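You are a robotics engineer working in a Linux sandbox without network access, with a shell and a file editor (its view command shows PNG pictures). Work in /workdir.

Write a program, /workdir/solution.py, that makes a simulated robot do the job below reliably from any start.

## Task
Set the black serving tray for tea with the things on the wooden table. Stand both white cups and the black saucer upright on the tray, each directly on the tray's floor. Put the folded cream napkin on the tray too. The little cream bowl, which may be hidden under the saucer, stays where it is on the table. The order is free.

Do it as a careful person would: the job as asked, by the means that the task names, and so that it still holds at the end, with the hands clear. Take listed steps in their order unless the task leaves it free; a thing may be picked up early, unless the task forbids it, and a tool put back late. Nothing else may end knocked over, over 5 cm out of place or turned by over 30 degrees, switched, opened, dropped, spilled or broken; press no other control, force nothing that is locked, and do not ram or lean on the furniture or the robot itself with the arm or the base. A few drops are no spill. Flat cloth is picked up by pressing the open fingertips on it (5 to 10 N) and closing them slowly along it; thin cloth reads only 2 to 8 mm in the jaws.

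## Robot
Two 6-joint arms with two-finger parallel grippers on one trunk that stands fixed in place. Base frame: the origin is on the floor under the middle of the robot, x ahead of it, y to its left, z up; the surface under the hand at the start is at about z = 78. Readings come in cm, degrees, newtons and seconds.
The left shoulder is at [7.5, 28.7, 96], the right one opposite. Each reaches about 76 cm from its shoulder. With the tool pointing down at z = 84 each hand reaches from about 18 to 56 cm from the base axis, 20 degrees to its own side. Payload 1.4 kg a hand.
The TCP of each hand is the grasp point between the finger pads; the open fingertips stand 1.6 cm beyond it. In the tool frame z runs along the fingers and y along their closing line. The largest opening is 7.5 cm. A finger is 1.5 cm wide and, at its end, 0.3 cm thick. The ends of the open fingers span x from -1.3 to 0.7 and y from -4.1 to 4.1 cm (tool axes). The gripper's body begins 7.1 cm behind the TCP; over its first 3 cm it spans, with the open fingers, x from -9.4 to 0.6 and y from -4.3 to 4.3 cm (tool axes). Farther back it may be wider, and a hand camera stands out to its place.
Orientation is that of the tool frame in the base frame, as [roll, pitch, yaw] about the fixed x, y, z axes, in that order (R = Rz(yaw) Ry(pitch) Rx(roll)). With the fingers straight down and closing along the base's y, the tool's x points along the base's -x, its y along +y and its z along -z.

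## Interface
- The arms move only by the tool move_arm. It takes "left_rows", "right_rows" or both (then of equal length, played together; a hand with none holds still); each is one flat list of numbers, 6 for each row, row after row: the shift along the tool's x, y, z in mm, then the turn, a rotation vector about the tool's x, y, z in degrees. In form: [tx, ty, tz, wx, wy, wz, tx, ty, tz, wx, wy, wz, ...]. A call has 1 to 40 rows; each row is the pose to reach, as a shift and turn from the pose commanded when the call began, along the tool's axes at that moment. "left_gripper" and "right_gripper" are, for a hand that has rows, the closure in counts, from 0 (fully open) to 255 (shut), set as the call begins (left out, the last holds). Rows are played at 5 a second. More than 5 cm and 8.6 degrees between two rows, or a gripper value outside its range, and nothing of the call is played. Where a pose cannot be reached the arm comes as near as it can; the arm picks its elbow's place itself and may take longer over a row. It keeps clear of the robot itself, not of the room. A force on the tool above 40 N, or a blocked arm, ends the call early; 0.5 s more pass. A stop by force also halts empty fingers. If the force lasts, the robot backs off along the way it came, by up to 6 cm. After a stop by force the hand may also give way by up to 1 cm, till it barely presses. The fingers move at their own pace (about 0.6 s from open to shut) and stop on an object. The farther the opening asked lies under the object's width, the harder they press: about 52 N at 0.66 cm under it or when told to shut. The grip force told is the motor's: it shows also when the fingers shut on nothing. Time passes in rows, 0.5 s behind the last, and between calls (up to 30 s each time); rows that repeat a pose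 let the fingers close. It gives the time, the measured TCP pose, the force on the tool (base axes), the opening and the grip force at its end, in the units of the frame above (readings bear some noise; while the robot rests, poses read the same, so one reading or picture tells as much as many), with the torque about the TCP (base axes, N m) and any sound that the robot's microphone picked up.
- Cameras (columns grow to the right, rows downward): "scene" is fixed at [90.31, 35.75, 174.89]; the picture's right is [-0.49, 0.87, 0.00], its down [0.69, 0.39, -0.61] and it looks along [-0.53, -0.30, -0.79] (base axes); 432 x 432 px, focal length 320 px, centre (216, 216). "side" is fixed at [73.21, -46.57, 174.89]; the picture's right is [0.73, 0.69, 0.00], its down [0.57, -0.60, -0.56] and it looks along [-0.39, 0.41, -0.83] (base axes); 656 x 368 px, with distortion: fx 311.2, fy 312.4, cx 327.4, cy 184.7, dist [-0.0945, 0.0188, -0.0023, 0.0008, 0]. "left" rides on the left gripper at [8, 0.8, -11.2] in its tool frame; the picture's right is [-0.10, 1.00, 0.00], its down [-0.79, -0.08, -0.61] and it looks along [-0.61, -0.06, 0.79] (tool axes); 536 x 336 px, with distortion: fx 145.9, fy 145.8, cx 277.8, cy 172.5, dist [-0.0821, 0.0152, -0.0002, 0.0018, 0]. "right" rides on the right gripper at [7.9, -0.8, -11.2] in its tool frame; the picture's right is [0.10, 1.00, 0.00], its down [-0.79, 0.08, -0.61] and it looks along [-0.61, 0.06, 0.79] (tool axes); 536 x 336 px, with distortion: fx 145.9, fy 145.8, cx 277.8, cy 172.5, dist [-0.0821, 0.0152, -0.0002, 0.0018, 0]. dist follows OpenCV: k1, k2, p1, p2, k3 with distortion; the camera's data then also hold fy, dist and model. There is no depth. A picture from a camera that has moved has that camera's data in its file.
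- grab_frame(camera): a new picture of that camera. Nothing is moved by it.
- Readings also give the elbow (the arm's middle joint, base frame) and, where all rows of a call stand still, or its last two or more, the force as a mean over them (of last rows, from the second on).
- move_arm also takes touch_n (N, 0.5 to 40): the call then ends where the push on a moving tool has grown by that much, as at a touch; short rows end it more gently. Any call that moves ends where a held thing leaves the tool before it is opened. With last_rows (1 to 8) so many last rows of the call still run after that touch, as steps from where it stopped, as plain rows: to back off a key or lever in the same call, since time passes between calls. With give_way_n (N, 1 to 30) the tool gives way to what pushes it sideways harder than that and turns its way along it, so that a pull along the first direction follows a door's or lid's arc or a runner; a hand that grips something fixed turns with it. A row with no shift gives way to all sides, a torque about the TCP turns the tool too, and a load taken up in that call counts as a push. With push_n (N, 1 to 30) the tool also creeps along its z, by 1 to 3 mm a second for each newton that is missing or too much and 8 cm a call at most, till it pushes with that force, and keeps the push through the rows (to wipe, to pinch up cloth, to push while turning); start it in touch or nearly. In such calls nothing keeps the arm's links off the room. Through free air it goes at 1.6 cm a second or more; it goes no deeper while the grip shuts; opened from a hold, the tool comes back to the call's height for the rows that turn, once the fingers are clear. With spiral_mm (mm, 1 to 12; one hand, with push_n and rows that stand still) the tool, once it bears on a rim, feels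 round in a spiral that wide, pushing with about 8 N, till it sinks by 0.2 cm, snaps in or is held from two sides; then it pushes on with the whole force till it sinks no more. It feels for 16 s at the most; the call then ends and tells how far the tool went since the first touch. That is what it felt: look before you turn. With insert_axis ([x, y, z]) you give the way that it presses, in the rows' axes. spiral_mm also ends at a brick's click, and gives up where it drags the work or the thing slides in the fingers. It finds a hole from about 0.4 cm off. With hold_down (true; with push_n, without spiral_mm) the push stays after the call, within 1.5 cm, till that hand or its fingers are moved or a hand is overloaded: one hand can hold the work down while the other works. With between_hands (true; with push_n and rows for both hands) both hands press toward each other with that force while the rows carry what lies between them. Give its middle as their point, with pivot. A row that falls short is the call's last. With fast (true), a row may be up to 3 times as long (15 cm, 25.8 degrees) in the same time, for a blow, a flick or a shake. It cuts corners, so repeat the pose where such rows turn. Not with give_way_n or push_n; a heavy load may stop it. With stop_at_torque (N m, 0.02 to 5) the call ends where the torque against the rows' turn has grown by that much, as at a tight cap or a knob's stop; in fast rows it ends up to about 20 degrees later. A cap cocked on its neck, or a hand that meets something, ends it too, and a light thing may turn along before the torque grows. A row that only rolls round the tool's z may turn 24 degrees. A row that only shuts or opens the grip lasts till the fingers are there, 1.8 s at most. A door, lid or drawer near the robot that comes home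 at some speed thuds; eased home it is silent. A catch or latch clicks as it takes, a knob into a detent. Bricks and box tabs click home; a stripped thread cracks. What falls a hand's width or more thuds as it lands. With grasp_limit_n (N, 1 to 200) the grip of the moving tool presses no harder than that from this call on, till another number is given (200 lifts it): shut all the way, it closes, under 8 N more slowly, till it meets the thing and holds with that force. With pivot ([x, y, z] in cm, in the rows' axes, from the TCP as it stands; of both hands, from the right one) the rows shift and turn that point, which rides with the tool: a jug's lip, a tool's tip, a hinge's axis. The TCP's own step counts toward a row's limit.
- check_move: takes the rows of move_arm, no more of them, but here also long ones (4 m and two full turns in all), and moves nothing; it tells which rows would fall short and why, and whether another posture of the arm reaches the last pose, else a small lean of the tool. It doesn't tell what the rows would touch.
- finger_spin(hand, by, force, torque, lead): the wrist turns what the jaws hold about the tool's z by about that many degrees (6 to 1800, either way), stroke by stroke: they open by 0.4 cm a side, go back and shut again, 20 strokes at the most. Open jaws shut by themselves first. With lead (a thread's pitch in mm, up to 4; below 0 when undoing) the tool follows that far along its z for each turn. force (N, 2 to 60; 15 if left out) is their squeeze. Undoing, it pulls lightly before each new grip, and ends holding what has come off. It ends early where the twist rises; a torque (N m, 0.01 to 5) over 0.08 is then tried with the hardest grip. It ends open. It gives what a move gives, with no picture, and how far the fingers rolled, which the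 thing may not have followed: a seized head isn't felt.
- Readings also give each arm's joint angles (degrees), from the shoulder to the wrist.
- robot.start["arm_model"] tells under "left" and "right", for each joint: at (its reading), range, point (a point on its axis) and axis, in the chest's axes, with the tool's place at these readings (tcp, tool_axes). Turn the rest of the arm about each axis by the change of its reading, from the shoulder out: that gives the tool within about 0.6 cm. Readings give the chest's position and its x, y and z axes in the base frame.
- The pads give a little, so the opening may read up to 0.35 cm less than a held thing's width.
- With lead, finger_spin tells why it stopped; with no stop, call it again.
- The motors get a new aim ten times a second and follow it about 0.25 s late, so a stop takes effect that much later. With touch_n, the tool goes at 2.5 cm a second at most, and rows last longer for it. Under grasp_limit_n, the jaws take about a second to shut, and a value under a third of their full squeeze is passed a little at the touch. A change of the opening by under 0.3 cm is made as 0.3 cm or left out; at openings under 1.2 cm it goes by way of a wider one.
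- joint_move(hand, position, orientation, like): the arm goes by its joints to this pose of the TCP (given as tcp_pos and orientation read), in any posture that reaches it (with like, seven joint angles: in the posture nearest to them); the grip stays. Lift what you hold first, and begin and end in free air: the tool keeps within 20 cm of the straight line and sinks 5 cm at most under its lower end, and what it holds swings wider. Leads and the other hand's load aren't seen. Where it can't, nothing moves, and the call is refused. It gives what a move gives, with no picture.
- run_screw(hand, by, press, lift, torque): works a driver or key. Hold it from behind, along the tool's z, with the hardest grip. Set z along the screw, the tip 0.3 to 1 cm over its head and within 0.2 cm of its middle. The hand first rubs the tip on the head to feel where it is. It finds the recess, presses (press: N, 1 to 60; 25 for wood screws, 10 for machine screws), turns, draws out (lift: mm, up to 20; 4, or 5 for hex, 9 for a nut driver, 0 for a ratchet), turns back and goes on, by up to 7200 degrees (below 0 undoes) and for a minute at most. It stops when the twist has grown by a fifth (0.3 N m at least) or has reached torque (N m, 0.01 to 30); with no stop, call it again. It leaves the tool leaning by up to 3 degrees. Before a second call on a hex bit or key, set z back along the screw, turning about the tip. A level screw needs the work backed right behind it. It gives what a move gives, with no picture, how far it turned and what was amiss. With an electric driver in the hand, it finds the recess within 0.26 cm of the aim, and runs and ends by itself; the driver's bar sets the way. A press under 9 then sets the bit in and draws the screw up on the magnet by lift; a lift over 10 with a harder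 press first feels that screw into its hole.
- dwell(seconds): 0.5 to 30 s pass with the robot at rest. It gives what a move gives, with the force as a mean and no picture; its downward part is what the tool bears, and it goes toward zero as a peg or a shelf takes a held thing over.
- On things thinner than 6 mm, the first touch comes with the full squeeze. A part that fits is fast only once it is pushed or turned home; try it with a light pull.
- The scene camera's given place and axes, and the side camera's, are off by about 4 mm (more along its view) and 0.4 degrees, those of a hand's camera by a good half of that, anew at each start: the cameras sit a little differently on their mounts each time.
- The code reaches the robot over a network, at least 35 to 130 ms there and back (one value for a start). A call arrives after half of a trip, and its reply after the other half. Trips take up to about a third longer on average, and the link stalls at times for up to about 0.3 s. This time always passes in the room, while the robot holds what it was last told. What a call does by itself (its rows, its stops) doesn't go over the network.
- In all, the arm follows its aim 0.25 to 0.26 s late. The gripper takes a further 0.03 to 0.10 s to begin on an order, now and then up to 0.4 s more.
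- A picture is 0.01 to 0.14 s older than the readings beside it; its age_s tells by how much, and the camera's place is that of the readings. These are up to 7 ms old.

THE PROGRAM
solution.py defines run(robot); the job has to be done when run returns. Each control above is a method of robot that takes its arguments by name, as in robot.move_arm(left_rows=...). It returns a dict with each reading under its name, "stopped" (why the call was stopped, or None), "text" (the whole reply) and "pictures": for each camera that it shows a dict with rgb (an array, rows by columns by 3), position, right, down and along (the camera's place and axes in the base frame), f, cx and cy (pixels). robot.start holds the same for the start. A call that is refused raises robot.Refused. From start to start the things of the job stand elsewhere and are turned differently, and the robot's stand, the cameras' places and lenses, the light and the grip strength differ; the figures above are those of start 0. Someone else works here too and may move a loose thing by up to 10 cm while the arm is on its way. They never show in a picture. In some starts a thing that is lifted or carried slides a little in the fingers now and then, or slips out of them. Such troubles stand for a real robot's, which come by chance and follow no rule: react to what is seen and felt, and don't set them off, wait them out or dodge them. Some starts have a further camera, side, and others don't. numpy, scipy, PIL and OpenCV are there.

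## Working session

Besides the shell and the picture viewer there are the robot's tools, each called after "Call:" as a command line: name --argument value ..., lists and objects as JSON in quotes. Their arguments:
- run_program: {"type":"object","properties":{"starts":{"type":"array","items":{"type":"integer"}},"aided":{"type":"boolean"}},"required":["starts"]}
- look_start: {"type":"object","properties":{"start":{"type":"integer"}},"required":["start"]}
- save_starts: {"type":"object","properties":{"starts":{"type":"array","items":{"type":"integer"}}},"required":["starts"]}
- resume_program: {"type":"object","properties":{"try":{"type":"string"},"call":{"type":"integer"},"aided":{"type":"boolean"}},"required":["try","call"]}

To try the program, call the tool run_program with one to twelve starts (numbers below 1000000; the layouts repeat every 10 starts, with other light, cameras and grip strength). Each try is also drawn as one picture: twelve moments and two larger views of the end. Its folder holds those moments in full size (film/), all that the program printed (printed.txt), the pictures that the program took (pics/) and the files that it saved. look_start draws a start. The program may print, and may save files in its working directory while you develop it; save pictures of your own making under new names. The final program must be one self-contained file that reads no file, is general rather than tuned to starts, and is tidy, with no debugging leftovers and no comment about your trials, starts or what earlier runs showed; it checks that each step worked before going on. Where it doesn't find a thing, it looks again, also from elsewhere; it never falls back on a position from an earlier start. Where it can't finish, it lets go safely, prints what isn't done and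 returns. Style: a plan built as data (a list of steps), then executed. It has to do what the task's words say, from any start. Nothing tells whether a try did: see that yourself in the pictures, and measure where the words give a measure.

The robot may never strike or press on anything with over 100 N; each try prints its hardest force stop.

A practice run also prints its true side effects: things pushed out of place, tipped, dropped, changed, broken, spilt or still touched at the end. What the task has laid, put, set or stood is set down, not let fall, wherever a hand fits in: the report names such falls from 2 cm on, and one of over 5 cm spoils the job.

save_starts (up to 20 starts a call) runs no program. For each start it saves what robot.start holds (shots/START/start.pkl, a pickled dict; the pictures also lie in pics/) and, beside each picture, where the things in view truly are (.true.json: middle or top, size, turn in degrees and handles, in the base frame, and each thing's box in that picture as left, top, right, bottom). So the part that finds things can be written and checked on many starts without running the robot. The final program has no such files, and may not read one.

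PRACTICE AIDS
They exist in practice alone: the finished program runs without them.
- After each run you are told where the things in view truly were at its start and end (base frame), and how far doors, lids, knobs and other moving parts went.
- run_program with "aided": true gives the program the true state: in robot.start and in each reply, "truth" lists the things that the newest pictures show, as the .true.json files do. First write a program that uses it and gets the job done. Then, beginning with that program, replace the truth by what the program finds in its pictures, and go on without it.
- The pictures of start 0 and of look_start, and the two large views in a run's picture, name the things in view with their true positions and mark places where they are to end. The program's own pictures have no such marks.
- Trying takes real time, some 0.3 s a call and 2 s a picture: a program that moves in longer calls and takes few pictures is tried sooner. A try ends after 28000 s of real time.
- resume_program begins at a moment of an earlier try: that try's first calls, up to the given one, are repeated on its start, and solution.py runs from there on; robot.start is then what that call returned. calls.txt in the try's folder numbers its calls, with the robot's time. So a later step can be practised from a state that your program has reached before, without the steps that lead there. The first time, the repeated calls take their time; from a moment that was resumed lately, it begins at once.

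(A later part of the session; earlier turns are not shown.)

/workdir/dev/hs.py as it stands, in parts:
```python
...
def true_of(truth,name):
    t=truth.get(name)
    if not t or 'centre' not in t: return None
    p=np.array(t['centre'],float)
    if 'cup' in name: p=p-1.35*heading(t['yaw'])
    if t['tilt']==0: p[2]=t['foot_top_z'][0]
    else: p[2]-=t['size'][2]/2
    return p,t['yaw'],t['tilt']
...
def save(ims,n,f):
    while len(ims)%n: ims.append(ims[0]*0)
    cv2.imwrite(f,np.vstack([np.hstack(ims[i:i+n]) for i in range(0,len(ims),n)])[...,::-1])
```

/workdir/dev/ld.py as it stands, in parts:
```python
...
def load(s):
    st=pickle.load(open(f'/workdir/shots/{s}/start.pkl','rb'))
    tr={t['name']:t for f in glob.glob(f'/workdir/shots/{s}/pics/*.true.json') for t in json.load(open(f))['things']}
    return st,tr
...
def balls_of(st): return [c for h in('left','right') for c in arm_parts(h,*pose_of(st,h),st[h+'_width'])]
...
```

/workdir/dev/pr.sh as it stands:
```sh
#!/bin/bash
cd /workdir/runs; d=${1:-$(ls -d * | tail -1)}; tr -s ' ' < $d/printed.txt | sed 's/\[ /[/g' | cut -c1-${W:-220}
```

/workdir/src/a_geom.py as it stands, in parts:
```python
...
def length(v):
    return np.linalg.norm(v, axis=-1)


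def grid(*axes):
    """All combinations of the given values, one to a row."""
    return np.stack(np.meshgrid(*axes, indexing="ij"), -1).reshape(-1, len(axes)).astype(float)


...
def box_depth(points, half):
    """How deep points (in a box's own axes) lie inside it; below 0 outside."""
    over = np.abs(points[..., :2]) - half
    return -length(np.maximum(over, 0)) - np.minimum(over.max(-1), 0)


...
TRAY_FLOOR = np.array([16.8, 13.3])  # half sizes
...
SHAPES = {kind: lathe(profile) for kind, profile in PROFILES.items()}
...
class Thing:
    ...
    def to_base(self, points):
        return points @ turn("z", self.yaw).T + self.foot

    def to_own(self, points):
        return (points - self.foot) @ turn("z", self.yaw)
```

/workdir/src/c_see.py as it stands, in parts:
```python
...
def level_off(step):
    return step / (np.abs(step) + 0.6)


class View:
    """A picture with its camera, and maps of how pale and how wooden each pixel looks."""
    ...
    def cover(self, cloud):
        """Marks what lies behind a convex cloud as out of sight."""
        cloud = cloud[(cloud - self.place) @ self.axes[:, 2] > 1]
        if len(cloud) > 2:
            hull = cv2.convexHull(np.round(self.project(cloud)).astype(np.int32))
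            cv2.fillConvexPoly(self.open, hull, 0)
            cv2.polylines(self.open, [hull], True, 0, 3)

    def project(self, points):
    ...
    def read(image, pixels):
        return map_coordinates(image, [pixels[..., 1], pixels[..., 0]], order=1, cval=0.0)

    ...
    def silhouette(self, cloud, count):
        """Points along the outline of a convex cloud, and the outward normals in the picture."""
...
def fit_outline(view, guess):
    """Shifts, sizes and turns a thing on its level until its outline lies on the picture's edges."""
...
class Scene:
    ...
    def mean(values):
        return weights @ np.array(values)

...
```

View /workdir/pics/m1.png

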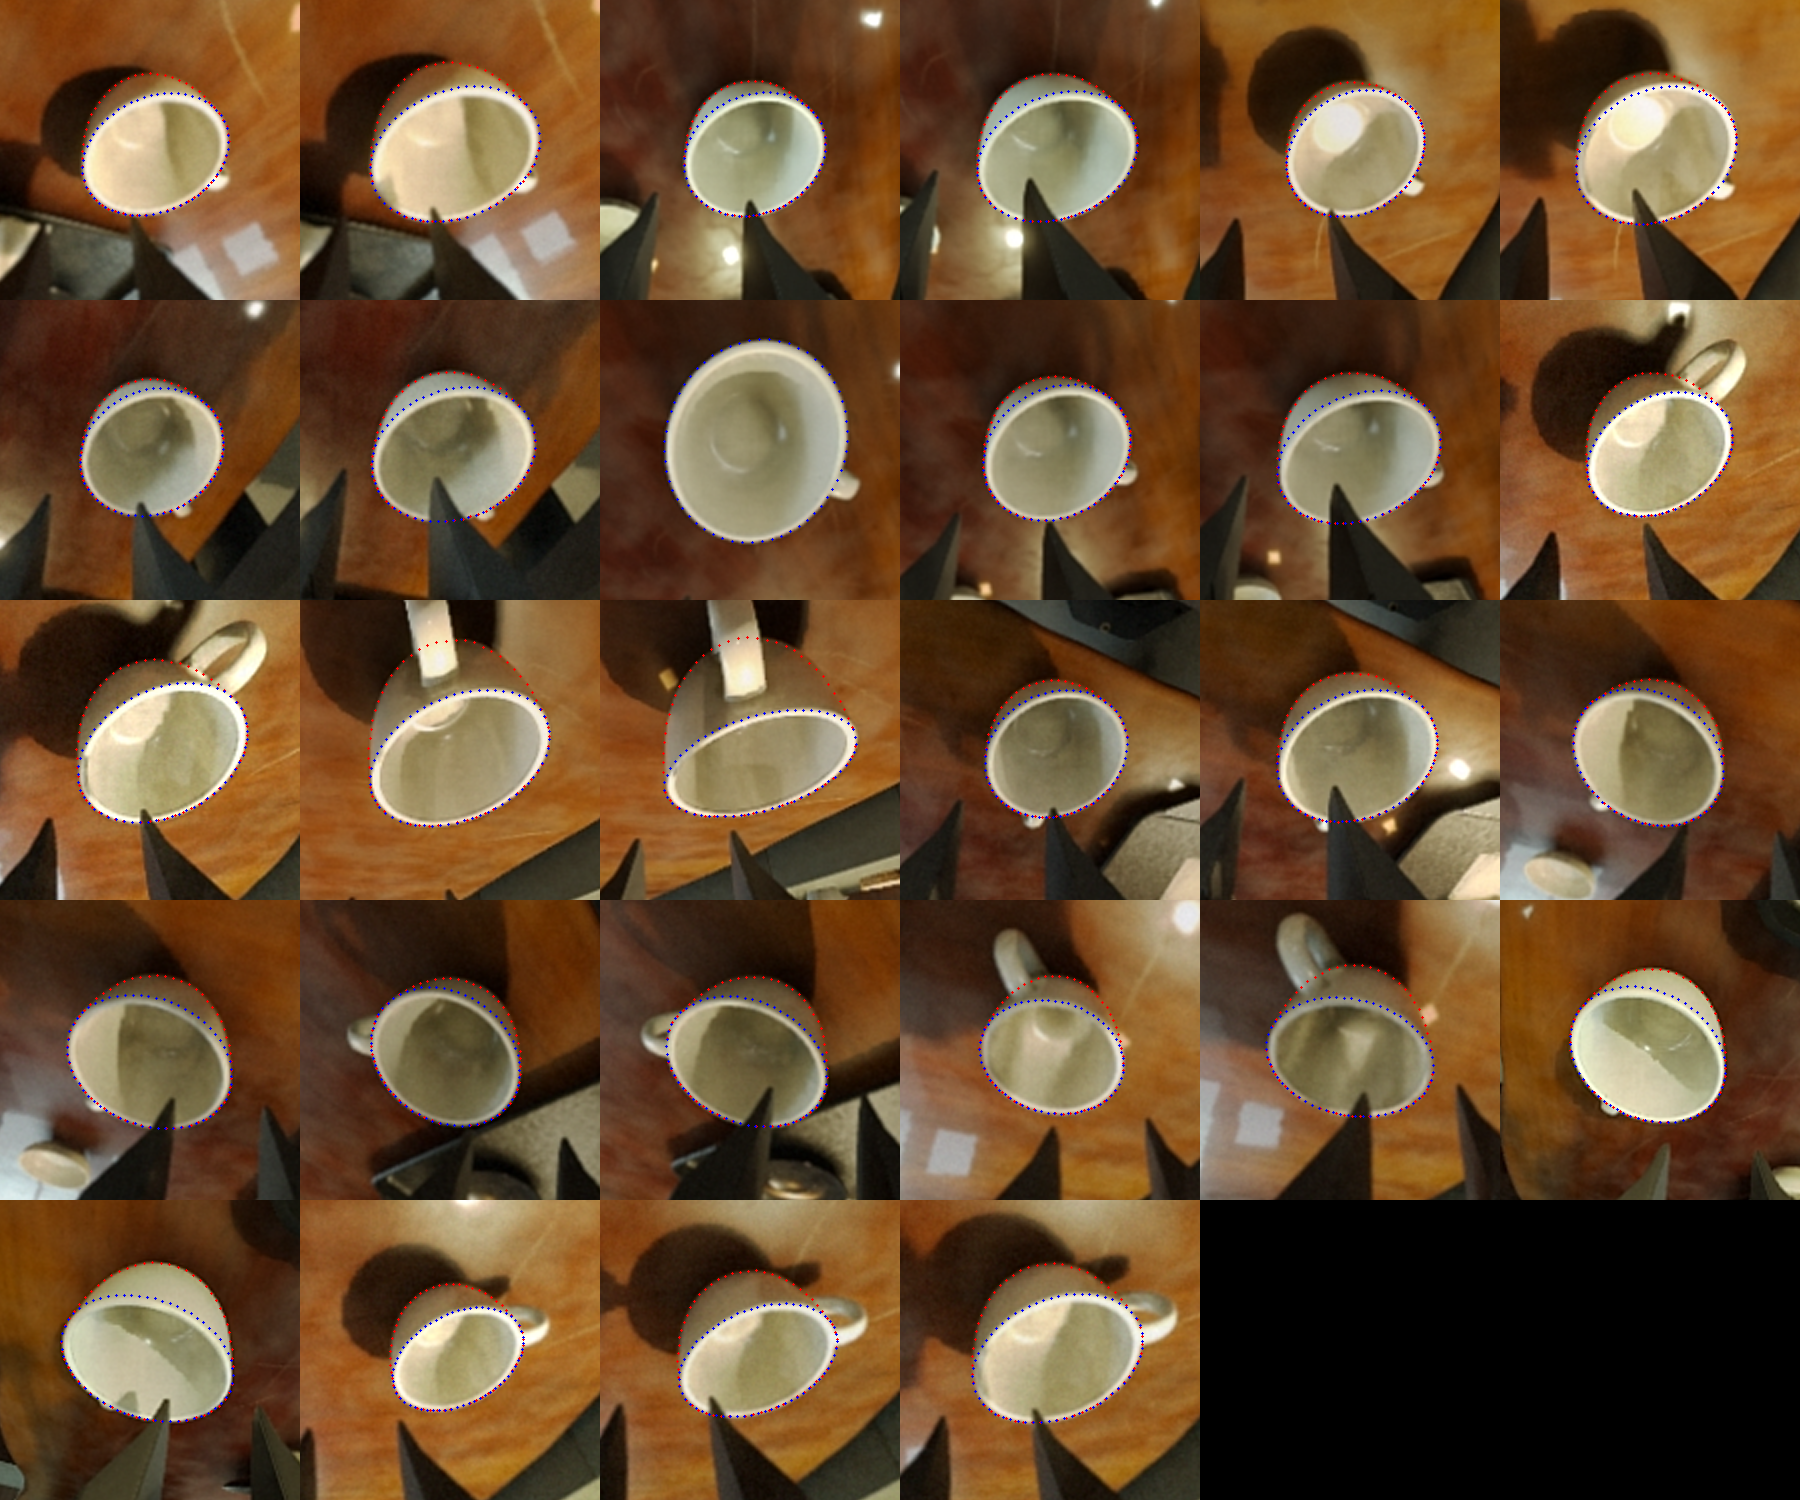

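```bash
cd /workdir; cat > dev/t9.py <<'EOF'
exec(open('/workdir/dev/ld.py').read())
for s in (0,1,2,13):
    st,tr=load(s)
    for n in ('large cup','small cup','saucer','tasting bowl'): print(s,n,{k:v for k,v in tr.get(n,{}).items() if k not in('box','name')})
EOF
python3 dev/t9.py; W=250 dev/pr.sh 017_start1 | sed -n 33,110p; W=250 dev/pr.sh 017_start4 | sed -n 33,112p
```

```text
0 large cup {'centre': [32.7, -29.5, 81.4], 'size': [12.2, 9.5, 6.9], 'yaw': 135.0, 'tilt': 0, 'foot_top_z': [78.0, 84.9], 'handles': [[28.7, -25.5, 82.3]]}
0 small cup {'centre': [42.1, 47.3, 81.1], 'size': [11.7, 9.0, 6.3], 'yaw': 54.0, 'tilt': 0, 'foot_top_z': [78.0, 84.3], 'handles': [[45.2, 51.6, 81.9]]}
0 saucer {'centre': [53.0, -30.0, 82.1], 'size': [15.2, 14.8, 2.3], 'yaw': -90.0, 'tilt': 0, 'foot_top_z': [81.0, 83.3]}
0 tasting bowl {'centre': [53.0, -30.0, 79.5], 'size': [8.5, 8.3, 3.0], 'yaw': -90.0, 'tilt': 0, 'foot_top_z': [78.0, 81.0]}
1 large cup {'centre': [28.0, -46.1, 81.4], 'size': [12.2, 9.5, 6.9], 'yaw': 123.0, 'tilt': 0, 'foot_top_z': [78.0, 84.9], 'handles': [[24.9, -41.4, 82.3]]}
1 small cup {'centre': [44.5, 30.2, 81.1], 'size': [11.7, 9.0, 6.3], 'yaw': 136.0, 'tilt': 0, 'foot_top_z': [78.0, 84.3], 'handles': [[40.7, 33.9, 81.9]]}
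1 saucer {'centre': [48.0, -40.0, 82.1], 'size': [15.2, 14.8, 2.3], 'yaw': -90.0, 'tilt': 0, 'foot_top_z': [81.0, 83.3]}
1 tasting bowl {'centre': [48.0, -40.0, 79.5], 'size': [8.5, 8.3, 3.0], 'yaw': -90.0, 'tilt': 0, 'foot_top_z': [78.0, 81.0]}
2 large cup {'centre': [32.7, -42.9, 81.4], 'size': [12.2, 9.5, 6.9], 'yaw': 74.0, 'tilt': 0, 'foot_top_z': [78.0, 84.9], 'handles': [[34.3, -37.5, 82.3]]}
2 small cup {'centre': [48.3, 26.9, 81.1], 'size': [11.7, 9.0, 6.3], 'yaw': 13.0, 'tilt': 0, 'foot_top_z': [78.0, 84.3], 'handles': [[53.5, 28.2, 81.9]]}
2 saucer {'centre': [48.0, -40.0, 82.1], 'size': [15.2, 14.8, 2.3], 'yaw': -90.0, 'tilt': 0, 'foot_top_z': [81.0, 83.3]}
2 tasting bowl {'centre': [48.0, -40.0, 79.5], 'size': [8.5, 8.3, 3.0], 'yaw': -90.0, 'tilt': 0, 'foot_top_z': [78.0, 81.0]}
13 large cup {'centre': [28.3, -32.3, 81.4], 'size': [12.2, 9.5, 6.9], 'yaw': 7.0, 'tilt': 0, 'foot_top_z': [78.0, 84.9], 'handles': [[33.9, -31.6, 82.3]]}
13 small cup {'centre': [43.0, 26.1, 81.1], 'size': [11.7, 9.0, 6.3], 'yaw': -143.0, 'tilt': 0, 'foot_top_z': [78.0, 84.3], 'handles': [[38.8, 22.8, 81.9]]}
13 saucer {'centre': [53.0, -40.0, 82.1], 'size': [15.2, 14.8, 2.3], 'yaw': -90.0, 'tilt': 0, 'foot_top_z': [81.0, 83.3]}
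13 tasting bowl {'centre': [53.0, -40.0, 79.5], 'size': [8.5, 8.3, 3.0], 'yaw': -90.0, 'tilt': 0, 'foot_top_z': [78.0, 81.0]}
34 r swing<travel t78 [64.8 -31.8 92.4] el43 Fz -2.6 w 0.0 
35 r move<travel t79 [64.1 -32. 86.5] el54 Fz 0.6 w 0.0 
 36 PLUMB [2.5 5.1]
37 r move<slide_napkin t81 [64.8 -32.1 82.4] el61 Fz 1.8 w 0.0 
38 r touch_down<slide_napkin t84 [65.4 -32.1 80.3] el63 Fz 3.7 w 0.0 [napkin [68.9 -32.4 79.1 27. ]]
39 r move<slide_napkin t86 [64.1 -32.1 80.4] el73 Fz 0.7 w 0.0 [napkin [67.8 -32.3 79.1 27. ]]
40 r move<slide_napkin t88 [63.4 -32. 84.1] el61 Fz -0.2 w 0.0 [napkin [67.4 -32.3 79.2 27. ]]
41 r move<rise t90 [63.6 -32.1 92.2] el44 Fz 2.1 w 0.0 
42 r swing<travel t95 [19.3 -46.2 97.9] el114 Fz 2.9 w 0.0 
44 | SCENE | tray[38.1 -4.2 78. ] e[0.2 -0.3 0. ] y0 | saucer[32.5 4.6 78.3] e[-1. 0.1 0. ] | napkin[67.5 -32.2 78. ] e[0.1 0. ] h[10. 5.4] y69 | bowl[48.3 -40.1 78. ] e[0.3 -0.1 0. ] | cup[45.7 29. 78. ] e[0.2 -0.3 0. ] y-1 | cup[29. -47.3 78. ] e[0
 DRAG [0. 0. 0.]
 ARRANGE napkin[45.5 -9.1]y272 cup[45.8 7.2] cup[32.1 -15.4] gap 1.1
45 r swing<travel t102 [63.6 -36.3 92.2] el47 Fz -2.9 w 7.47 
46 r move<travel t103 [64.5 -36.5 87.6] el50 Fz 2.3 w 7.47 
 47 PLUMB [1.6 3.8]
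48 r move<pinch_napkin t106 [64.4 -36.8 81.7] el66 Fz -0.3 w 7.47 
 49 PLUMB [-0. 3.]
50 r move<pinch_napkin t107 [65. -36.8 80.5] el67 Fz 4.3 w 7.47 
51 r press<press_until t109 [65. -36.8 80.4] el67 Fz 6.2 w 7.47 
52 r press<press_until t110 [65. -36.8 80.3] el67 Fz 8.6 w 7.47 
53 r grip<pinch_napkin t112 [65. -36.9 80.3] el67 Fz 8.4 w 5.97 [napkin [67.4 -32.7 79.5 26. ]]
54 r grip<pinch_napkin t113 [65. -37. 80.3] el67 Fz 7.3 w 4.35 [napkin [67.3 -33. 80.5 24. ]]
55 r grip<pinch_napkin t114 [65.1 -37. 80.3] el67 Fz 7.3 w 3.0 [napkin [67.2 -33.1 81. 22. ]]
56 r grip<pinch_napkin t116 [65.1 -37. 80.3] el67 Fz 7.8 w 1.5 [napkin [67.2 -33.2 81.5 20. ]]
57 r grip<pinch_napkin t122 [65.2 -37. 80.3] el67 Fz 7.8 w 0.66 [napkin [67.2 -33.2 81.1 20. ]]
58 r press<pinch_napkin t124 [65.7 -37. 80.7] el66 Fz 2.2 w 0.6 
59 r move<pinch_napkin t127 [64.8 -34. 87.1] el50 Fz 1.1 w 0.6 [napkin [66. -32.1 87.6 15. ]]
60 r move<pinch_napkin t130 [60.4 -29.4 96.4] el49 Fz -1.7 w 0.6 [napkin [60.4 -29.8 96.9 7. ]]
61 r swing<lay_napkin t135 [44.1 0.4 97.1] el51 Fz 3.7 w 0.57 [napkin [43.9 -0.8 97.9 7. ]]
 64 PLUMB [-2.6 2.3]
65 r lay_napkin<set_napkin t142 [45.5 -13.7 80.9] el112 Fz 3.9 w 0.6 [napkin [44.1 -10.1 81.8 19. ]]
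66 r grip<lay_napkin t144 [45.5 -13.6 81. ] el112 Fz 0.6 w 1.98 [napkin [44.2 -10.2 82.1 20. ]]
67 r grip<lay_napkin t145 [45.4 -13.6 80.9] el112 Fz -0.1 w 3.99 [napkin [44.2 -10.5 81.9 21. ]]
68 r grip<lay_napkin t147 [45.4 -13.6 80.9] el112 Fz 1.3 w 6.0 [napkin [44.2 -10.8 81.6 22. ]]
69 r grip<lay_napkin t148 [45.4 -13.6 80.9] el112 Fz 0.0 w 7.5 [napkin [44.2 -11.1 81.4 23. ]]
70 r press<lay_napkin t150 [46. -13.4 81.1] el112 Fz 0.4 w 7.5 
71 r move<lay_napkin t152 [46.6 -13.3 86.8] el102 Fz -1.9 w 7.5 
72 r move<rise t153 [46.6 -13.3 91.9] el95 Fz -2.4 w 7.5 
73 r swing<travel t158 [19.4 -45.7 98.3] el114 Fz 1.4 w 7.5 
75 | SCENE | tray[38.1 -4.3 78. ] e[0.2 -0.4 0. ] y0 | saucer[32.5 4.6 78.3] e[-1. 0.1 0. ] | napkin[44.7 -10.9 78.3] e[0.3 0.1] h[8.6 5.5] y105 | bowl[48.3 -40.1 78. ] e[0.3 -0.1 0. ] | cup[29. -47.3 78. ] e[0.3 -0.1 0. ] y2 | cup[45.7 29. 78. ] e[0
 ARRANGE cup[31.8 -14.8] cup[45.8 6.7] gap 1.7
 TRANSFER right tilt 9 [-0.3 -4.3 5.3] 48.0 48.0
76 r swing<travel t166 [31.9 -50.6 91.8] el95 Fz -2.4 w 4.38 [large cup [27.4 -53.3 78. 126. 0. ]]
 77 DISH [31.8 -41.4 78.4] e[4.4 11.9 0.4] y-1 q0.26 s0.80
Trying to stand the first cup on the tray: the cup is not where it was.
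78 r swing<travel t171 [19.5 -46.1 98. ] el114 Fz 0.0 w 4.38 [large cup [27.3 -53.8 78. 126. 0. ]]
80 | SCENE | tray[38.1 -4.3 78. ] e[0.2 -0.4 0. ] y0 | saucer[32.6 4.6 78.3] e[-0.9 0.1 0. ] | napkin[44.7 -10.9 78.3] e[0.3 0.1] h[8.6 5.5] y105 | bowl[48.3 -40.1 78. ] e[0.3 -0.1 0. ] | cup[27.6 -53.8 78. ] e[0.3 -0. 0. ] y-1 | cup[45.7 29. 78. ] e
 ARRANGE cup[31.8 -14.9] cup[45.9 6.7] gap 1.7
 TRANSFER right tilt 9 [-0.3 -4.3 5.3] 48.0 48.0
81 r swing<travel t180 [30.6 -56.9 92. ] el85 Fz -1.2 w 4.38 
 82 DISH [26.9 -54.8 78.8] e[-0.4 -1. 0.8] y-1 q0.78 s0.95
83 r move<pick_dish t181 [30. -57.9 88.5] el90 Fz 2.1 w 4.38 
 84 DISH [26.7 -55. 78.8] e[-0.6 -1.2 0.8] y-1 q0.77 s0.89
85 r move<pick_dish t183 [29.6 -58. 84. ] el97 Fz 0.5 w 4.38 
86 r grip<pick_dish t186 [29.6 -58. 83.9] el97 Fz 1.3 w 0.6 
87 r move<set_dish t188 [30. -58.4 87. ] el92 Fz -4.1 w 0.6 [large cup [27.8 -54.3 81. 127. 1. ]]
88 r set_dish<set_cup t193 [34.5 -17.9 87.1] el109 Fz -2.9 w 0.6 [large cup [31.9 -15.3 81.2 127. 4. ]]
91 r move<release_dish t195 [34.6 -17.9 85.4] el112 Fz -1.2 w 0.6 [large cup [32. -15.3 79.5 126. 3. ]]
92 r touch_down<release_dish t198 [34.7 -17.9 84.2] el113 Fz 5.1 w 0.6 [large cup [32. -15.3 78.3 126. 3. ]]
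93 r grip<release_dish t200 [34.7 -17.9 84.3] el113 Fz 0.1 w 2.4 [large cup [31.9 -15.4 78.3 126. 0. ]]
94 r move<release_dish t202 [34.9 -17.9 89.1] el107 Fz -1.5 w 2.4 
95 r move<rise t204 [34.8 -17.9 92.1] el102 Fz -2.2 w 2.4 
96 r swing<travel t212 [20.8 -45.6 97.7] el113 Fz 1.2 w 2.4 
97 r swing<travel t213 [19.4 -46. 97.9] el114 Fz -0.8 w 2.4 
99 | SCENE | tray[37.7 -4.7 78. ] e[-0.2 -0.8 0. ] y-0 | saucer[32.2 4.2 78.3] e[-1.3 -0.3 0. ] | napkin[44.4 -11.3 78.3] e[-0.1 -0.3] h[8.5 5.5] y105 | bowl[47.9 -40.5 78. ] e[-0.1 -0.5 0. ] | cup[45.3 28.5 78. ] e[-0.2 -0.7 0. ] y-1 | cup[31.7 -16.
 ARRANGE cup[45.5 6.2] gap 1.7
 TRANSFER left tilt 21 [-0.3 -4.3 5.2] 0.0 0.0
100 l swing<travel t219 [45.3 24.1 92.3] el94 Fz -1.9 w 4.41 
101 l move<travel t220 [44.7 24.2 90.9] el97 Fz 0.3 w 4.41 
 102 DISH [45.9 29. 77.6] e[0.5 -0.3 -0.4] y-1 q0.71 s0.95
103 l move<pick_dish t221 [45.8 24.8 88.1] el99 Fz 3.5 w 4.41 
 104 DISH [45.8 29.1 77.5] e[0.3 -0.2 -0.5] y-1 q0.71 s0.93
105 l move<pick_dish t224 [45.5 24.8 82.7] el106 Fz 1.8 w 4.41 
106 l grip<pick_dish t227 [45.6 24.9 82.6] el106 Fz 2.4 w 0.6 [small cup [46.2 29.1 78.1 125. 4. ]]
107 l move<set_dish t229 [45.1 24.6 86.5] el102 Fz -5.0 w 0.6 [small cup [45.7 28.8 81.8 125. 4. ]]
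108 l set_dish<set_cup t232 [45.2 1.8 87.1] el64 Fz -2.9 w 0.6 [small cup [46.2 6.4 82.3 125. 4. ]]
111 l move<release_dish t234 [45.1 2. 85.4] el67 Fz 0.4 w 0.6 [small cup [46.1 6.7 80.8 125. 4. ]]
112 l touch_down<release_dish t237 [45.2 2. 83. ] el70 Fz 2.9 w 0.6 [small cup [46.1 6.7 78.5 125. 4. ]]
34 r move<rise t76 [64.9 -21.7 92.2] el67 Fz -1.4 w 0.0 
35 r swing<travel t85 [24.9 -48.2 98. ] el108 Fz 1.4 w 0.0 
36 r swing<travel t86 [19.5 -46.2 98.1] el113 Fz 0.7 w 0.0 
38 | SCENE | tray[41.2 6.4 78. ] e[0.8 0.2 0. ] y-0 | saucer[49.1 0.2 78.3] e[2.4 -1.5 0. ] | napkin[67.7 -22.5 78. ] e[-0. 0.8] h[10. 5.5] y65 | bowl[53.6 -35.5 78. ] e[0.1 0.5 0. ] | cup[31.6 -25.1 78. ] e[-0. 0.5 0. ] y2 | cup[59.5 34.6 78. ] e[0.
 DRAG [0. 0. 0.]
 ARRANGE napkin[35.8 14. ]y355 cup[32.7 -0. ] cup[52.6 13.4] gap 1.3
39 r swing<travel t94 [62.2 -26.7 91.8] el50 Fz -1.1 w 7.48 
40 r move<travel t96 [64.7 -26.7 87.7] el46 Fz 1.1 w 7.48 
 41 PLUMB [2.2 -4.5]
42 r move<pinch_napkin t98 [64.2 -27. 82.2] el41 Fz 0.7 w 7.48 
 43 PLUMB [2.4 -4.5]
44 r move<pinch_napkin t100 [64.3 -26.8 79.3] el45 Fz 1.2 w 7.48 
45 r press<press_until t102 [64.3 -26.8 79.1] el44 Fz 4.1 w 7.46 
46 r press<press_until t103 [64.3 -26.8 79.1] el44 Fz 6.0 w 7.46 
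47 r press<press_until t105 [64.2 -26.8 79. ] el44 Fz 7.4 w 7.46 
48 r grip<pinch_napkin t107 [64.4 -26.8 79. ] el44 Fz 7.8 w 5.96 [napkin [67.6 -23.6 80.1 26. ]]
49 r grip<pinch_napkin t108 [64.6 -26.7 79. ] el44 Fz 9.2 w 4.48 [napkin [67.5 -23.6 80.8 24. ]]
50 r grip<pinch_napkin t110 [64.7 -26.8 79. ] el44 Fz 7.4 w 3.02 [napkin [67.5 -23.6 81.2 22. ]]
51 r grip<pinch_napkin t111 [64.8 -26.6 79. ] el45 Fz 7.6 w 1.52 
52 r grip<pinch_napkin t117 [64.7 -26.8 78.9] el45 Fz 8.0 w 0.48 
53 r press<pinch_napkin t119 [65. -26.8 79.1] el43 Fz 1.8 w 0.48 
54 r move<pinch_napkin t122 [62.9 -24.4 85.5] el49 Fz 0.0 w 0.48 [napkin [65.6 -22.5 88.1 15. ]]
55 r move<pinch_napkin t126 [58.1 -21.1 97.7] el50 Fz -2.3 w 0.48 [napkin [59.2 -21.7 100.2 5. ]]
56 r swing<lay_napkin t132 [26.2 13.6 97.3] el60 Fz 0.3 w 0.48 [napkin [25.9 16. 99.8 6. ]]
58 pic [napkin [25.6 15.4 99.8 6. ]]
59 pic [napkin [26.1 15.9 99.8 5. ]]
 59 PLUMB [3.7 -1.5]
60 r lay_napkin<set_napkin t140 [40.9 12.9 80.3] el41 Fz 0.6 w 0.48 [napkin [35.8 14.3 82.9 20. ]]
61 r press<press_until t142 [40.9 12.9 79.9] el39 Fz 2.5 w 0.48 [napkin [35.8 14.3 82.6 20. ]]
62 r press<press_until t143 [40.9 12.9 79.8] el39 Fz 5.5 w 0.48 
63 r grip<lay_napkin t145 [40.9 12.9 79.7] el39 Fz 5.2 w 1.96 [napkin [35.7 14.6 82. 22. ]]
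64 r grip<lay_napkin t146 [40.9 12.9 79.7] el39 Fz 4.5 w 3.96 [napkin [35.5 14.9 81.7 24. ]]
65 r grip<lay_napkin t148 [40.9 12.9 79.7] el39 Fz 4.3 w 5.92 [napkin [35.2 15.4 80.7 25. ]]
66 r grip<lay_napkin t149 [40.9 12.9 79.7] el39 Fz 4.3 w 7.48 
67 r press<lay_napkin t151 [40.9 13. 79.8] el40 Fz 1.3 w 7.5 
68 r move<lay_napkin t153 [39.5 11.1 84.5] el47 Fz -0.4 w 7.5 
69 r move<rise t155 [37.5 8.8 91.8] el48 Fz -0.6 w 7.5 
70 r swing<travel t163 [34.5 -39.4 99.1] el95 Fz 1.7 w 7.5 
71 r swing<travel t168 [19.7 -46.1 98. ] el114 Fz 2.3 w 7.5 
73 | SCENE | tray[41.2 6.4 78. ] e[0.8 0.2 0. ] y-0 | saucer[49.1 0.2 78.3] e[2.4 -1.5 0. ] | napkin[34.9 16.2 78.3] e[-0. 0.9] h[9.7 5.5] y-2 | bowl[53.6 -35.5 78. ] e[0.1 0.5 0. ] | cup[31.6 -25.1 78. ] e[-0. 0.5 -0. ] y2 | cup[59.5 34.6 78. ] e[0.
 ARRANGE napkin[35.6 13.9]y-2 cup[32.8 -0.3] cup[52.6 13.4] gap 1.0
74 r swing<travel t177 [33.9 13. 92.1] el46 Fz -0.6 w 0.0 
75 r move<travel t179 [35.1 14.7 88.3] el41 Fz -1.7 w 0.0 
 76 PLUMB [4. -1.3]
77 r move<slide_napkin t181 [34.9 14.8 81.6] el56 Fz 1.9 w 0.0 
78 r touch_down<slide_napkin t184 [35.2 15.4 79.4] el58 Fz 4.0 w 0.0 [napkin [35. 15.5 80.9 25. ]]
79 r move<slide_napkin t186 [36.1 13.5 79.4] el65 Fz 1.5 w 0.0 [napkin [35.8 14.3 80.6 26. ]]
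80 r move<slide_napkin t188 [35.9 12.6 82.7] el55 Fz 0.0 w 0.0 [napkin [35.6 13.8 80.5 26. ]]
81 r move<rise t189 [35. 11. 91.5] el48 Fz -1.1 w 0.0 
82 r swing<travel t196 [19.3 -46.1 98.3] el114 Fz 0.4 w 0.0 
84 | SCENE | tray[41.2 6.4 78. ] e[0.8 0.2 0. ] y-0 | saucer[49.1 0.2 78.3] e[2.4 -1.5 0. ] | napkin[35.5 14.7 78.3] e[-0.1 0.9] h[9.7 5.4] y1 | bowl[53.6 -35.5 78. ] e[0.1 0.5 0. ] | cup[31.6 -25.1 78. ] e[-0. 0.5 0. ] y2 | cup[59.5 34.6 78. ] e[0.1
 ARRANGE cup[32.7 0.8] cup[52.5 13.4] gap 1.9
 TRANSFER right tilt 9 [-0.3 4.3 5.3] 12.0 12.0
85 r swing<travel t204 [30.2 -20.9 91.8] el116 Fz 1.4 w 4.4 
 86 DISH [31.1 -26.7 79.1] e[-0.6 -1.2 1.1] y2 q0.73 s0.93
87 r move<pick_dish t205 [30.1 -22.4 89.1] el123 Fz 0.6 w 4.4 
 88 DISH [31.2 -26.6 78.9] e[-0.4 -1. 0.9] y2 q0.71 s0.89
89 r move<pick_dish t207 [29.8 -22.8 84.1] el130 Fz 1.7 w 4.4 
90 r grip<pick_dish t210 [30. -22.7 83.9] el130 Fz 1.6 w 0.56 [large cup [31.3 -25.9 78. -46. 1. ]]
91 r move<set_dish t212 [29.8 -22.4 87.1] el126 Fz -4.2 w 0.56 [large cup [30.9 -25.6 80.8 -47. 4. ]]
92 r set_dish<set_cup t214 [33.6 -12.6 87.4] el106 Fz 0.5 w 0.0 [large cup [32.9 -16.6 78. -48. 0. ]] stopped in row 7 (right hand): the held thing left the tool; the commanded pose is now the measured one
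Trying to stand the first cup on the tray: the right arm stopped: stopped in row 7 (right hand): the held thing left the tool; the commanded pose is now the measured one.
93 r grip<let_go t216 [33.6 -12.7 87.4] el106 Fz -0.5 w 2.4 
94 r move<rise t217 [33.6 -12.7 92.2] el99 Fz -2.2 w 2.4 
95 r swing<travel t223 [19.4 -46.1 97.9] el114 Fz 2.7 w 2.4 
97 | SCENE | tray[40.9 5.5 78. ] e[0.5 -0.7 0. ] y-0 | saucer[48.9 -0.7 78.3] e[2.2 -2.4 0. ] | napkin[35.3 13.8 78.3] e[-0.3 0. ] h[9.8 5.3] y0 | bowl[53.4 -36.4 78. ] e[-0.1 -0.4 0. ] | cup[32.6 -16.8 78. ] e[-0.3 -0.2 0. ] y-2 | cup[59.2 33.7 78. 
 ARRANGE cup[32.4 0. ] cup[52.2 12.6] gap 1.9
 TRANSFER right tilt 9 [-0.3 4.3 5.3] 48.0 48.0
98 r swing<travel t231 [29.3 -14.4 91.9] el113 Fz 0.0 w 4.4 
 99 DISH [32.8 -18.4 78.9] e[-0.1 -1.8 0.9] y-2 q0.76 s0.95
100 r move<pick_dish t233 [29.2 -15.8 88.6] el120 Fz 2.0 w 4.4 
 101 DISH [32.9 -18.3 78.6] e[0. -1.7 0.6] y-2 q0.72 s0.89
102 r move<pick_dish t235 [29.6 -15.7 83.8] el126 Fz 2.1 w 4.4 
103 r grip<pick_dish t238 [29.7 -15.7 83.7] el126 Fz 1.0 w 0.56 [large cup [32.7 -17. 78. -55. 1. ]]
104 r move<set_dish t240 [29.3 -15.7 87. ] el122 Fz -4.6 w 0.56 [large cup [32.2 -17. 81. -55. 2. ]]
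105 r set_dish<set_cup t243 [28.9 2.7 87. ] el84 Fz -3.2 w 0.56 [large cup [31.5 1.7 80.8 -55. 3. ]]
108 r move<release_dish t244 [29. 2.7 85.5] el86 Fz -0.4 w 0.56 [large cup [31.5 1.7 79.3 -55. 3. ]]
109 r touch_down<release_dish t247 [29.1 2.7 84.4] el87 Fz 2.9 w 0.56 [large cup [31.6 1.6 78.3 -55. 2. ]]
110 r grip<release_dish t249 [29.3 2.8 84.1] el88 Fz 1.2 w 2.46 [large cup [31.6 1.6 78.3 -56. 0. ]]
111 r move<release_dish t252 [29.5 2.8 89.2] el80 Fz -2.3 w 2.46 
```

```bash
cd /workdir; cat > dev/t10.py <<'EOF'
exec(open('/workdir/dev/hs.py').read())
ims=[]
for r in ['016_start2','017_start1','017_start3','017_start4']:
    L=pickle.load(open(f'/workdir/runs/{r}/log.pkl','rb'))
    ps=[e for e in L if e[0]=='pic' and e[2] in('scene','side') and 'survey' in e[5]]
    k=2 if ps[1][2]=='side' else 1
    for e in ps[k:2*k]+ps[-k:]:
        v=View(e[3]); t=true_of(e[4],'serving tray')[0]
        m=v.project(t).astype(int)
        im=(255*(v.rgb/255.)**0.6).astype(np.uint8)[m[1]-60:m[1]+60,m[0]-75:m[0]+75]
        ims.append(cv2.resize(im,None,fx=3,fy=3,interpolation=cv2.INTER_CUBIC))
save(ims,4,'/workdir/pics/m1.png')
EOF
python3 dev/t10.py
```

```text
(no output)
```

View /workdir/pics/m1.png

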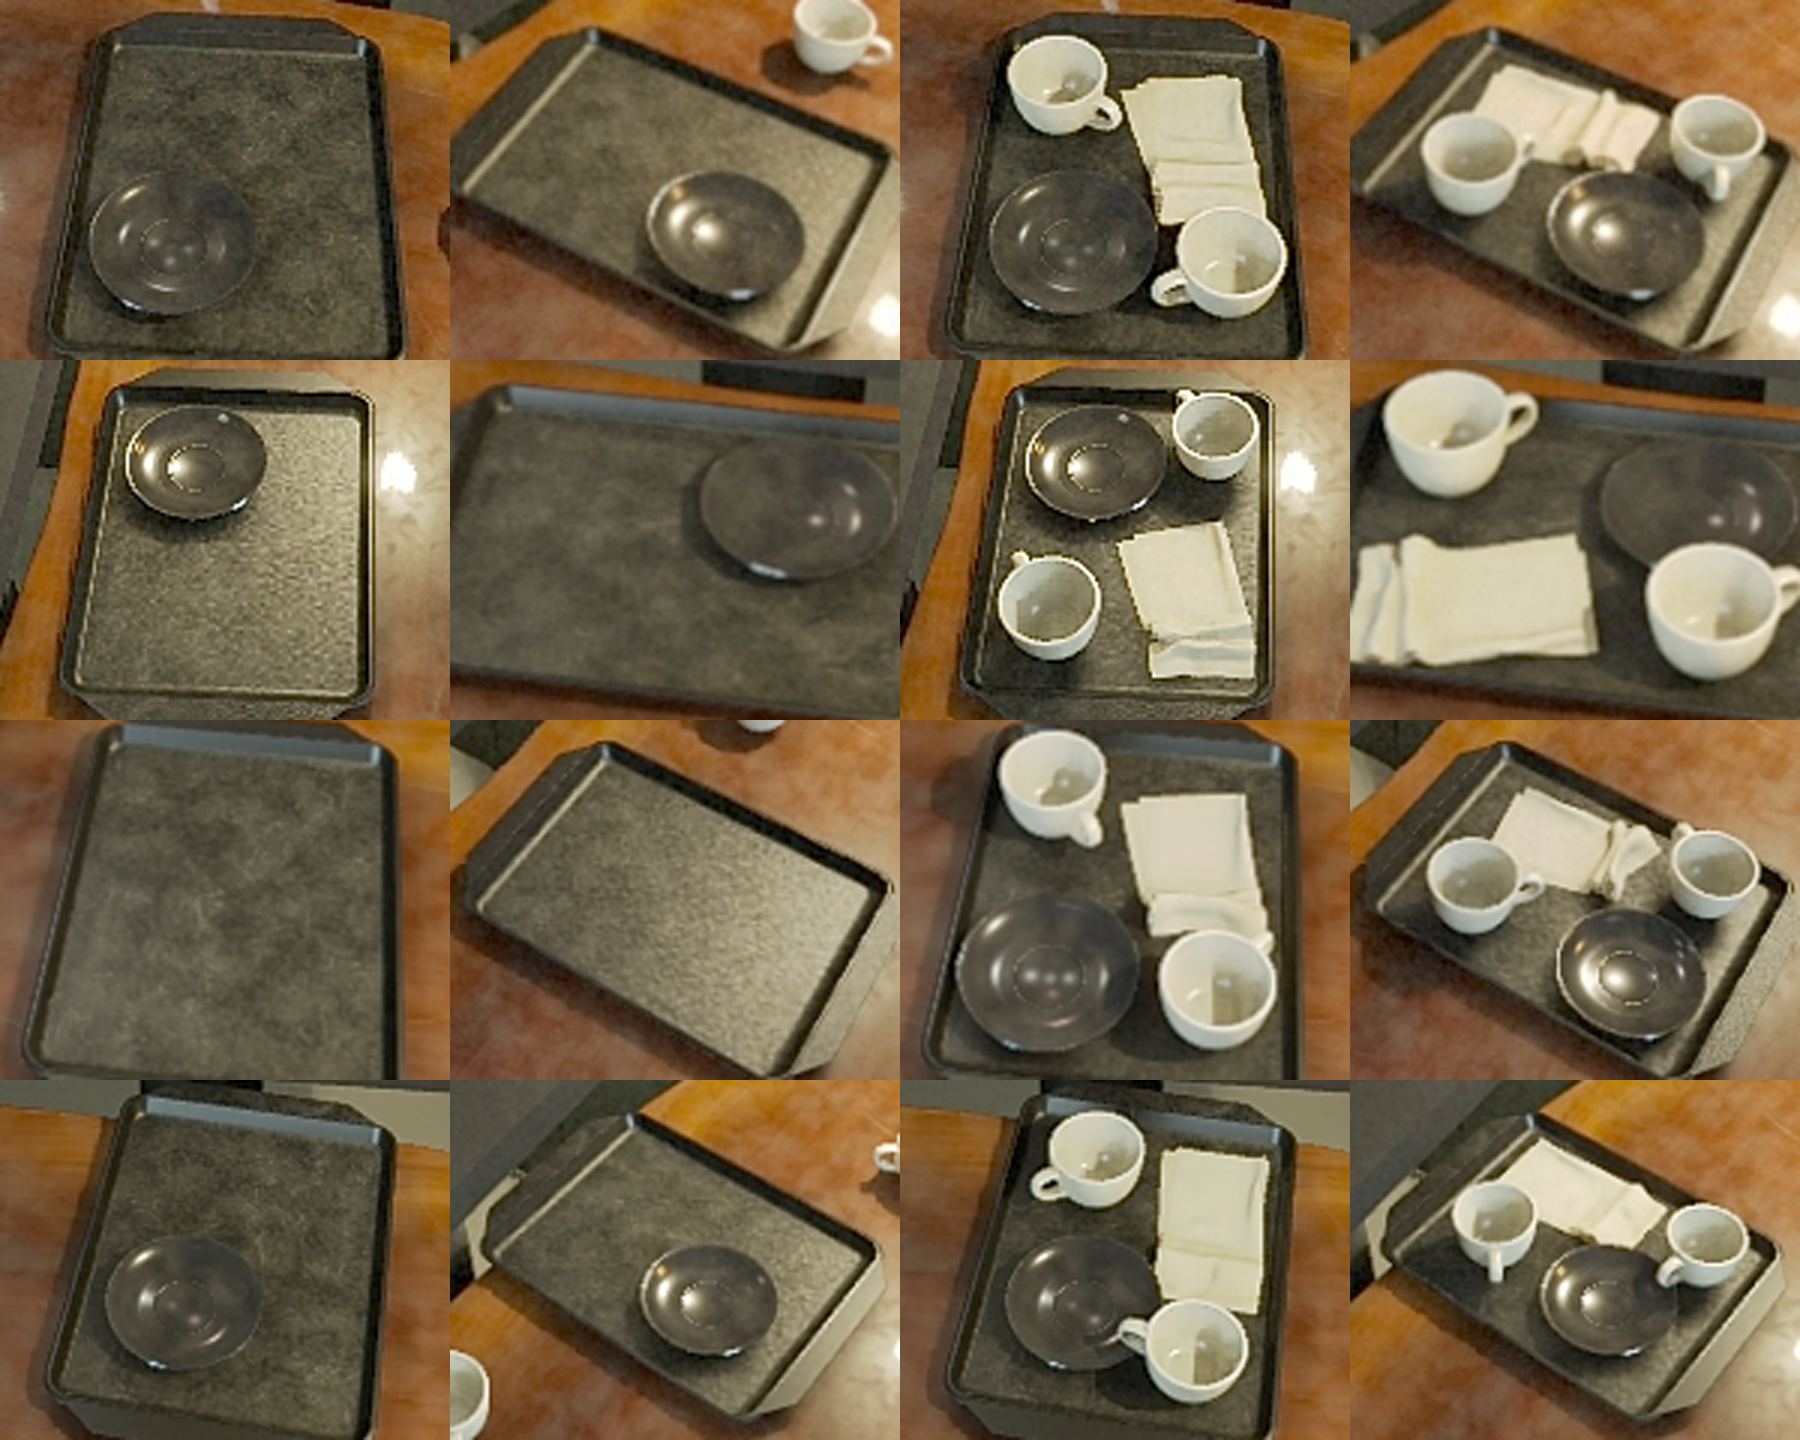

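```bash
cd /workdir; cat > dev/t11.py <<'EOF'
exec(open('/workdir/dev/hs.py').read())
def surveys(runs):
    for r in runs:
        L=pickle.load(open(f'{r}/log.pkl','rb')); cur=[]; mv=None
        for e in L+[('move',0,None)]:
            if e[0]=='pic' and e[2] in('scene','side') and 'survey' in e[5]: cur.append(e)
            elif e[0]=='move':
                if cur: yield r.split('/')[-1],cur,mv
                cur=[]; mv=e[2]
def feat(view,points,normals,mode):
    pix=view.project(points); tang=normals[:,::-1]*(1,-1)
    rd=view.read
    seen=np.minimum(rd(view.open,pix+2*normals),rd(view.open,pix-2*normals))>.99
    L=view.fine
    def bump(d):
        a,b,c=rd(L,pix-d),rd(L,pix),rd(L,pix+d)
        return np.hypot(a-c,a+c-2*b)
    e=level_off(bump(1.2*normals))-level_off(bump(1.2*tang))
    ch=level_off(rd(view.blue,pix-2.5*normals)-rd(view.blue,pix+2.5*normals))
    return seen*(mode[0]*e+mode[1]*ch),seen
if __name__=='__main__':
  res={}
  for r,ps,mv in surveys(sorted(glob.glob('/workdir/runs/01[67]_*'))):
    tr=ps[-1][4]; t=true_of(tr,'serving tray'); s=true_of(tr,'saucer')
    if r[-1] in '05' and ps[0][1]>12 and ps[0][1]<100: continue
    tray=Thing('tray',t[0],t[1]); on=box_depth(tray.to_own(s[0]),TRAY_FLOOR)>0
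    views=[View(p[3],balls_of(mv)) for p in ps]
    for v in views:
        soft=cv2.GaussianBlur(v.rgb.astype(np.float32),(0,0),0.5); v.fine=np.log(soft.mean(2)+10)/0.15
        soft=cv2.GaussianBlur(v.rgb.astype(np.float32),(0,0),1.0); v.blue=(soft[...,0]+2*soft[...,2]-3*soft[...,1])/(soft.sum(2)+20)/0.06
        for n in('large cup','small cup'): v.cover(SHAPES['cup']*1.1+true_of(tr,n)[0])
    feet=tray.to_base(grid(np.arange(-13,13,.4),np.arange(-9.6,9.7,.4),[.3]))
    line=f'{r} {ps[0][1]:3d} on={int(on)} '
    for mode in((1,0),(0,1),(.6,.4)):
        for use in([0],[0,1]):
            tot=w=0
            for v in [views[i] for i in use if i<len(views)]:
                off=fit_outline(v,tray).thing.foot-tray.foot
                p,n=v.silhouette(SHAPES['saucer']+tray.foot,72)
                val,seen=feat(v,p-tray.foot+(feet+off)[:,None],n,mode); tot=tot+val.sum(1); w=w+seen.sum(1)
            sc=tot/np.maximum(w,50*len(use)); i=sc.argmax()
            line+=' | %.2f %4.1f'%(sc[i],length(feet[i]-s[0]) if on else -1)
    print(line)
EOF
python3 dev/t11.py
```

```text
016_start2   3 on=0  | 0.12 -1.0 | 0.10 -1.0 | 0.23 -1.0 | 0.11 -1.0 | 0.12 -1.0 | 0.06 -1.0
016_start2  22 on=1  | 0.20  0.4 | 0.26  0.5 | 0.48  0.2 | 0.38  0.4 | 0.30  0.4 | 0.30  0.4
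016_start2  33 on=1  | 0.19  0.8 | 0.25  0.5 | 0.50  0.4 | 0.42  0.2 | 0.29  0.6 | 0.30  0.4
016_start2  44 on=1  | 0.19  0.4 | 0.25  0.4 | 0.48  0.7 | 0.38  0.7 | 0.27  0.5 | 0.30  0.4
016_start2  78 on=1  | 0.21  0.4 | 0.24  0.4 | 0.46  0.2 | 0.38  0.7 | 0.29  0.4 | 0.29  0.4
016_start2  98 on=1  | 0.24  0.4 | 0.23  0.4 | 0.45  0.5 | 0.30  9.5 | 0.26  0.2 | 0.24  0.2
016_start2 117 on=1  | 0.21  0.8 | 0.23  0.5 | 0.36  0.5 | 0.28 10.0 | 0.25  0.7 | 0.21  0.4
017_start0   3 on=0  | 0.15 -1.0 | 0.11 -1.0 | 0.18 -1.0 | 0.10 -1.0 | 0.12 -1.0 | 0.07 -1.0
017_start0  10 on=0  | 0.16 -1.0 | 0.13 -1.0 | 0.19 -1.0 | 0.13 -1.0 | 0.13 -1.0 | 0.08 -1.0
017_start0 118 on=0  | 0.16 -1.0 | 0.16 -1.0 | 0.28 -1.0 | 0.25 -1.0 | 0.16 -1.0 | 0.16 -1.0
017_start1   3 on=0  | 0.13 -1.0 | 0.12 -1.0 | 0.16 -1.0 | 0.16 -1.0 | 0.11 -1.0 | 0.09 -1.0
017_start1  21 on=1  | 0.25  0.3 | 0.25  0.4 | 0.42  0.8 | 0.26  6.2 | 0.27  0.4 | 0.25  0.4
017_start1  32 on=1  | 0.25  0.3 | 0.27  0.3 | 0.51  1.0 | 0.32  1.5 | 0.32  0.5 | 0.28  0.4
017_start1  43 on=1  | 0.26  0.3 | 0.27  0.4 | 0.46  1.0 | 0.29  0.4 | 0.30  0.5 | 0.28  0.4
017_start1  74 on=1  | 0.25  0.8 | 0.25  0.4 | 0.51  0.8 | 0.31  0.4 | 0.32  0.4 | 0.28  0.4
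017_start1  79 on=1  | 0.25  0.4 | 0.26  0.4 | 0.36  1.0 | 0.27  6.4 | 0.26  0.3 | 0.25  0.4
017_start1  98 on=1  | 0.27  0.3 | 0.25  0.3 | 0.42  1.0 | 0.29  1.7 | 0.27  0.5 | 0.24  0.4
017_start1 117 on=1  | 0.28  0.5 | 0.25  0.5 | 0.40  1.2 | 0.26  0.8 | 0.29  0.8 | 0.24  0.4
017_start3   3 on=0  | 0.17 -1.0 | 0.12 -1.0 | 0.17 -1.0 | 0.13 -1.0 | 0.11 -1.0 | 0.09 -1.0
017_start3  11 on=0  | 0.17 -1.0 | 0.12 -1.0 | 0.18 -1.0 | 0.10 -1.0 | 0.14 -1.0 | 0.08 -1.0
017_start3  20 on=0  | 0.16 -1.0 | 0.13 -1.0 | 0.18 -1.0 | 0.15 -1.0 | 0.13 -1.0 | 0.10 -1.0
017_start3  39 on=1  | 0.29  0.4 | 0.27  0.4 | 0.46  0.0 | 0.40  0.0 | 0.34  0.4 | 0.32  0.4
017_start3  52 on=1  | 0.29  0.4 | 0.30  0.4 | 0.45  0.4 | 0.39  0.0 | 0.34  0.0 | 0.33  0.4
017_start3  85 on=1  | 0.29  0.4 | 0.28  0.4 | 0.48  0.0 | 0.42  0.0 | 0.34  0.0 | 0.33  0.4
017_start3  99 on=1  | 0.30  0.4 | 0.28  0.4 | 0.47  0.4 | 0.40  0.0 | 0.36  0.4 | 0.32  0.4
017_start3 118 on=1  | 0.29  0.4 | 0.26  0.4 | 0.41  0.4 | 0.38  0.0 | 0.32  0.0 | 0.30  0.0
017_start3 137 on=1  | 0.26  0.0 | 0.25  0.4 | 0.46  0.4 | 0.39  0.0 | 0.33  0.0 | 0.30  0.0
017_start4   3 on=0  | 0.14 -1.0 | 0.11 -1.0 | 0.22 -1.0 | 0.18 -1.0 | 0.11 -1.0 | 0.08 -1.0
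017_start4  24 on=1  | 0.25  0.9 | 0.27  0.9 | 0.52  0.7 | 0.49  0.7 | 0.33  0.9 | 0.35  0.5
017_start4  37 on=1  | 0.25  0.9 | 0.27  0.9 | 0.51  0.5 | 0.46  0.7 | 0.34  0.5 | 0.33  0.5
017_start4  72 on=1  | 0.27  0.9 | 0.27  0.9 | 0.51  0.5 | 0.49  0.7 | 0.35  0.9 | 0.34  0.5
017_start4  83 on=1  | 0.24  0.9 | 0.26  1.1 | 0.47  0.5 | 0.45  0.7 | 0.32  0.5 | 0.32  0.5
017_start4  96 on=1  | 0.24  1.3 | 0.27  0.9 | 0.47  0.5 | 0.48  0.7 | 0.32  0.5 | 0.33  0.7
017_start4 114 on=1  | 0.27  1.3 | 0.27  1.3 | 0.48  0.1 | 0.45  0.7 | 0.33  0.5 | 0.32  0.5
017_start4 132 on=1  | 0.28  1.3 | 0.27  1.3 | 0.39  0.1 | 0.41  0.7 | 0.30  0.1 | 0.29  0.5
017_start5   3 on=0  | 0.13 -1.0 | 0.11 -1.0 | 0.11 -1.0 | 0.10 -1.0 | 0.11 -1.0 | 0.09 -1.0
017_start5 112 on=0  | 0.13 -1.0 | 0.12 -1.0 | 0.12 -1.0 | 0.08 -1.0 | 0.10 -1.0 | 0.09 -1.0
017_start5 144 on=0  | 0.15 -1.0 | 0.17 -1.0 | 0.27 -1.0 | 0.21 -1.0 | 0.16 -1.0 | 0.17 -1.0
017_start5 158 on=0  | 0.15 -1.0 | 0.16 -1.0 | 0.26 -1.0 | 0.22 -1.0 | 0.17 -1.0 | 0.18 -1.0
017_start5 176 on=0  | 0.17 -1.0 | 0.17 -1.0 | 0.32 -1.0 | 0.26 -1.0 | 0.21 -1.0 | 0.17 -1.0
017_start5 197 on=0  | 0.17 -1.0 | 0.17 -1.0 | 0.32 -1.0 | 0.30 -1.0 | 0.21 -1.0 | 0.21 -1.0
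017_start5 211 on=0  | 0.17 -1.0 | 0.17 -1.0 | 0.35 -1.0 | 0.30 -1.0 | 0.22 -1.0 | 0.20 -1.0
```

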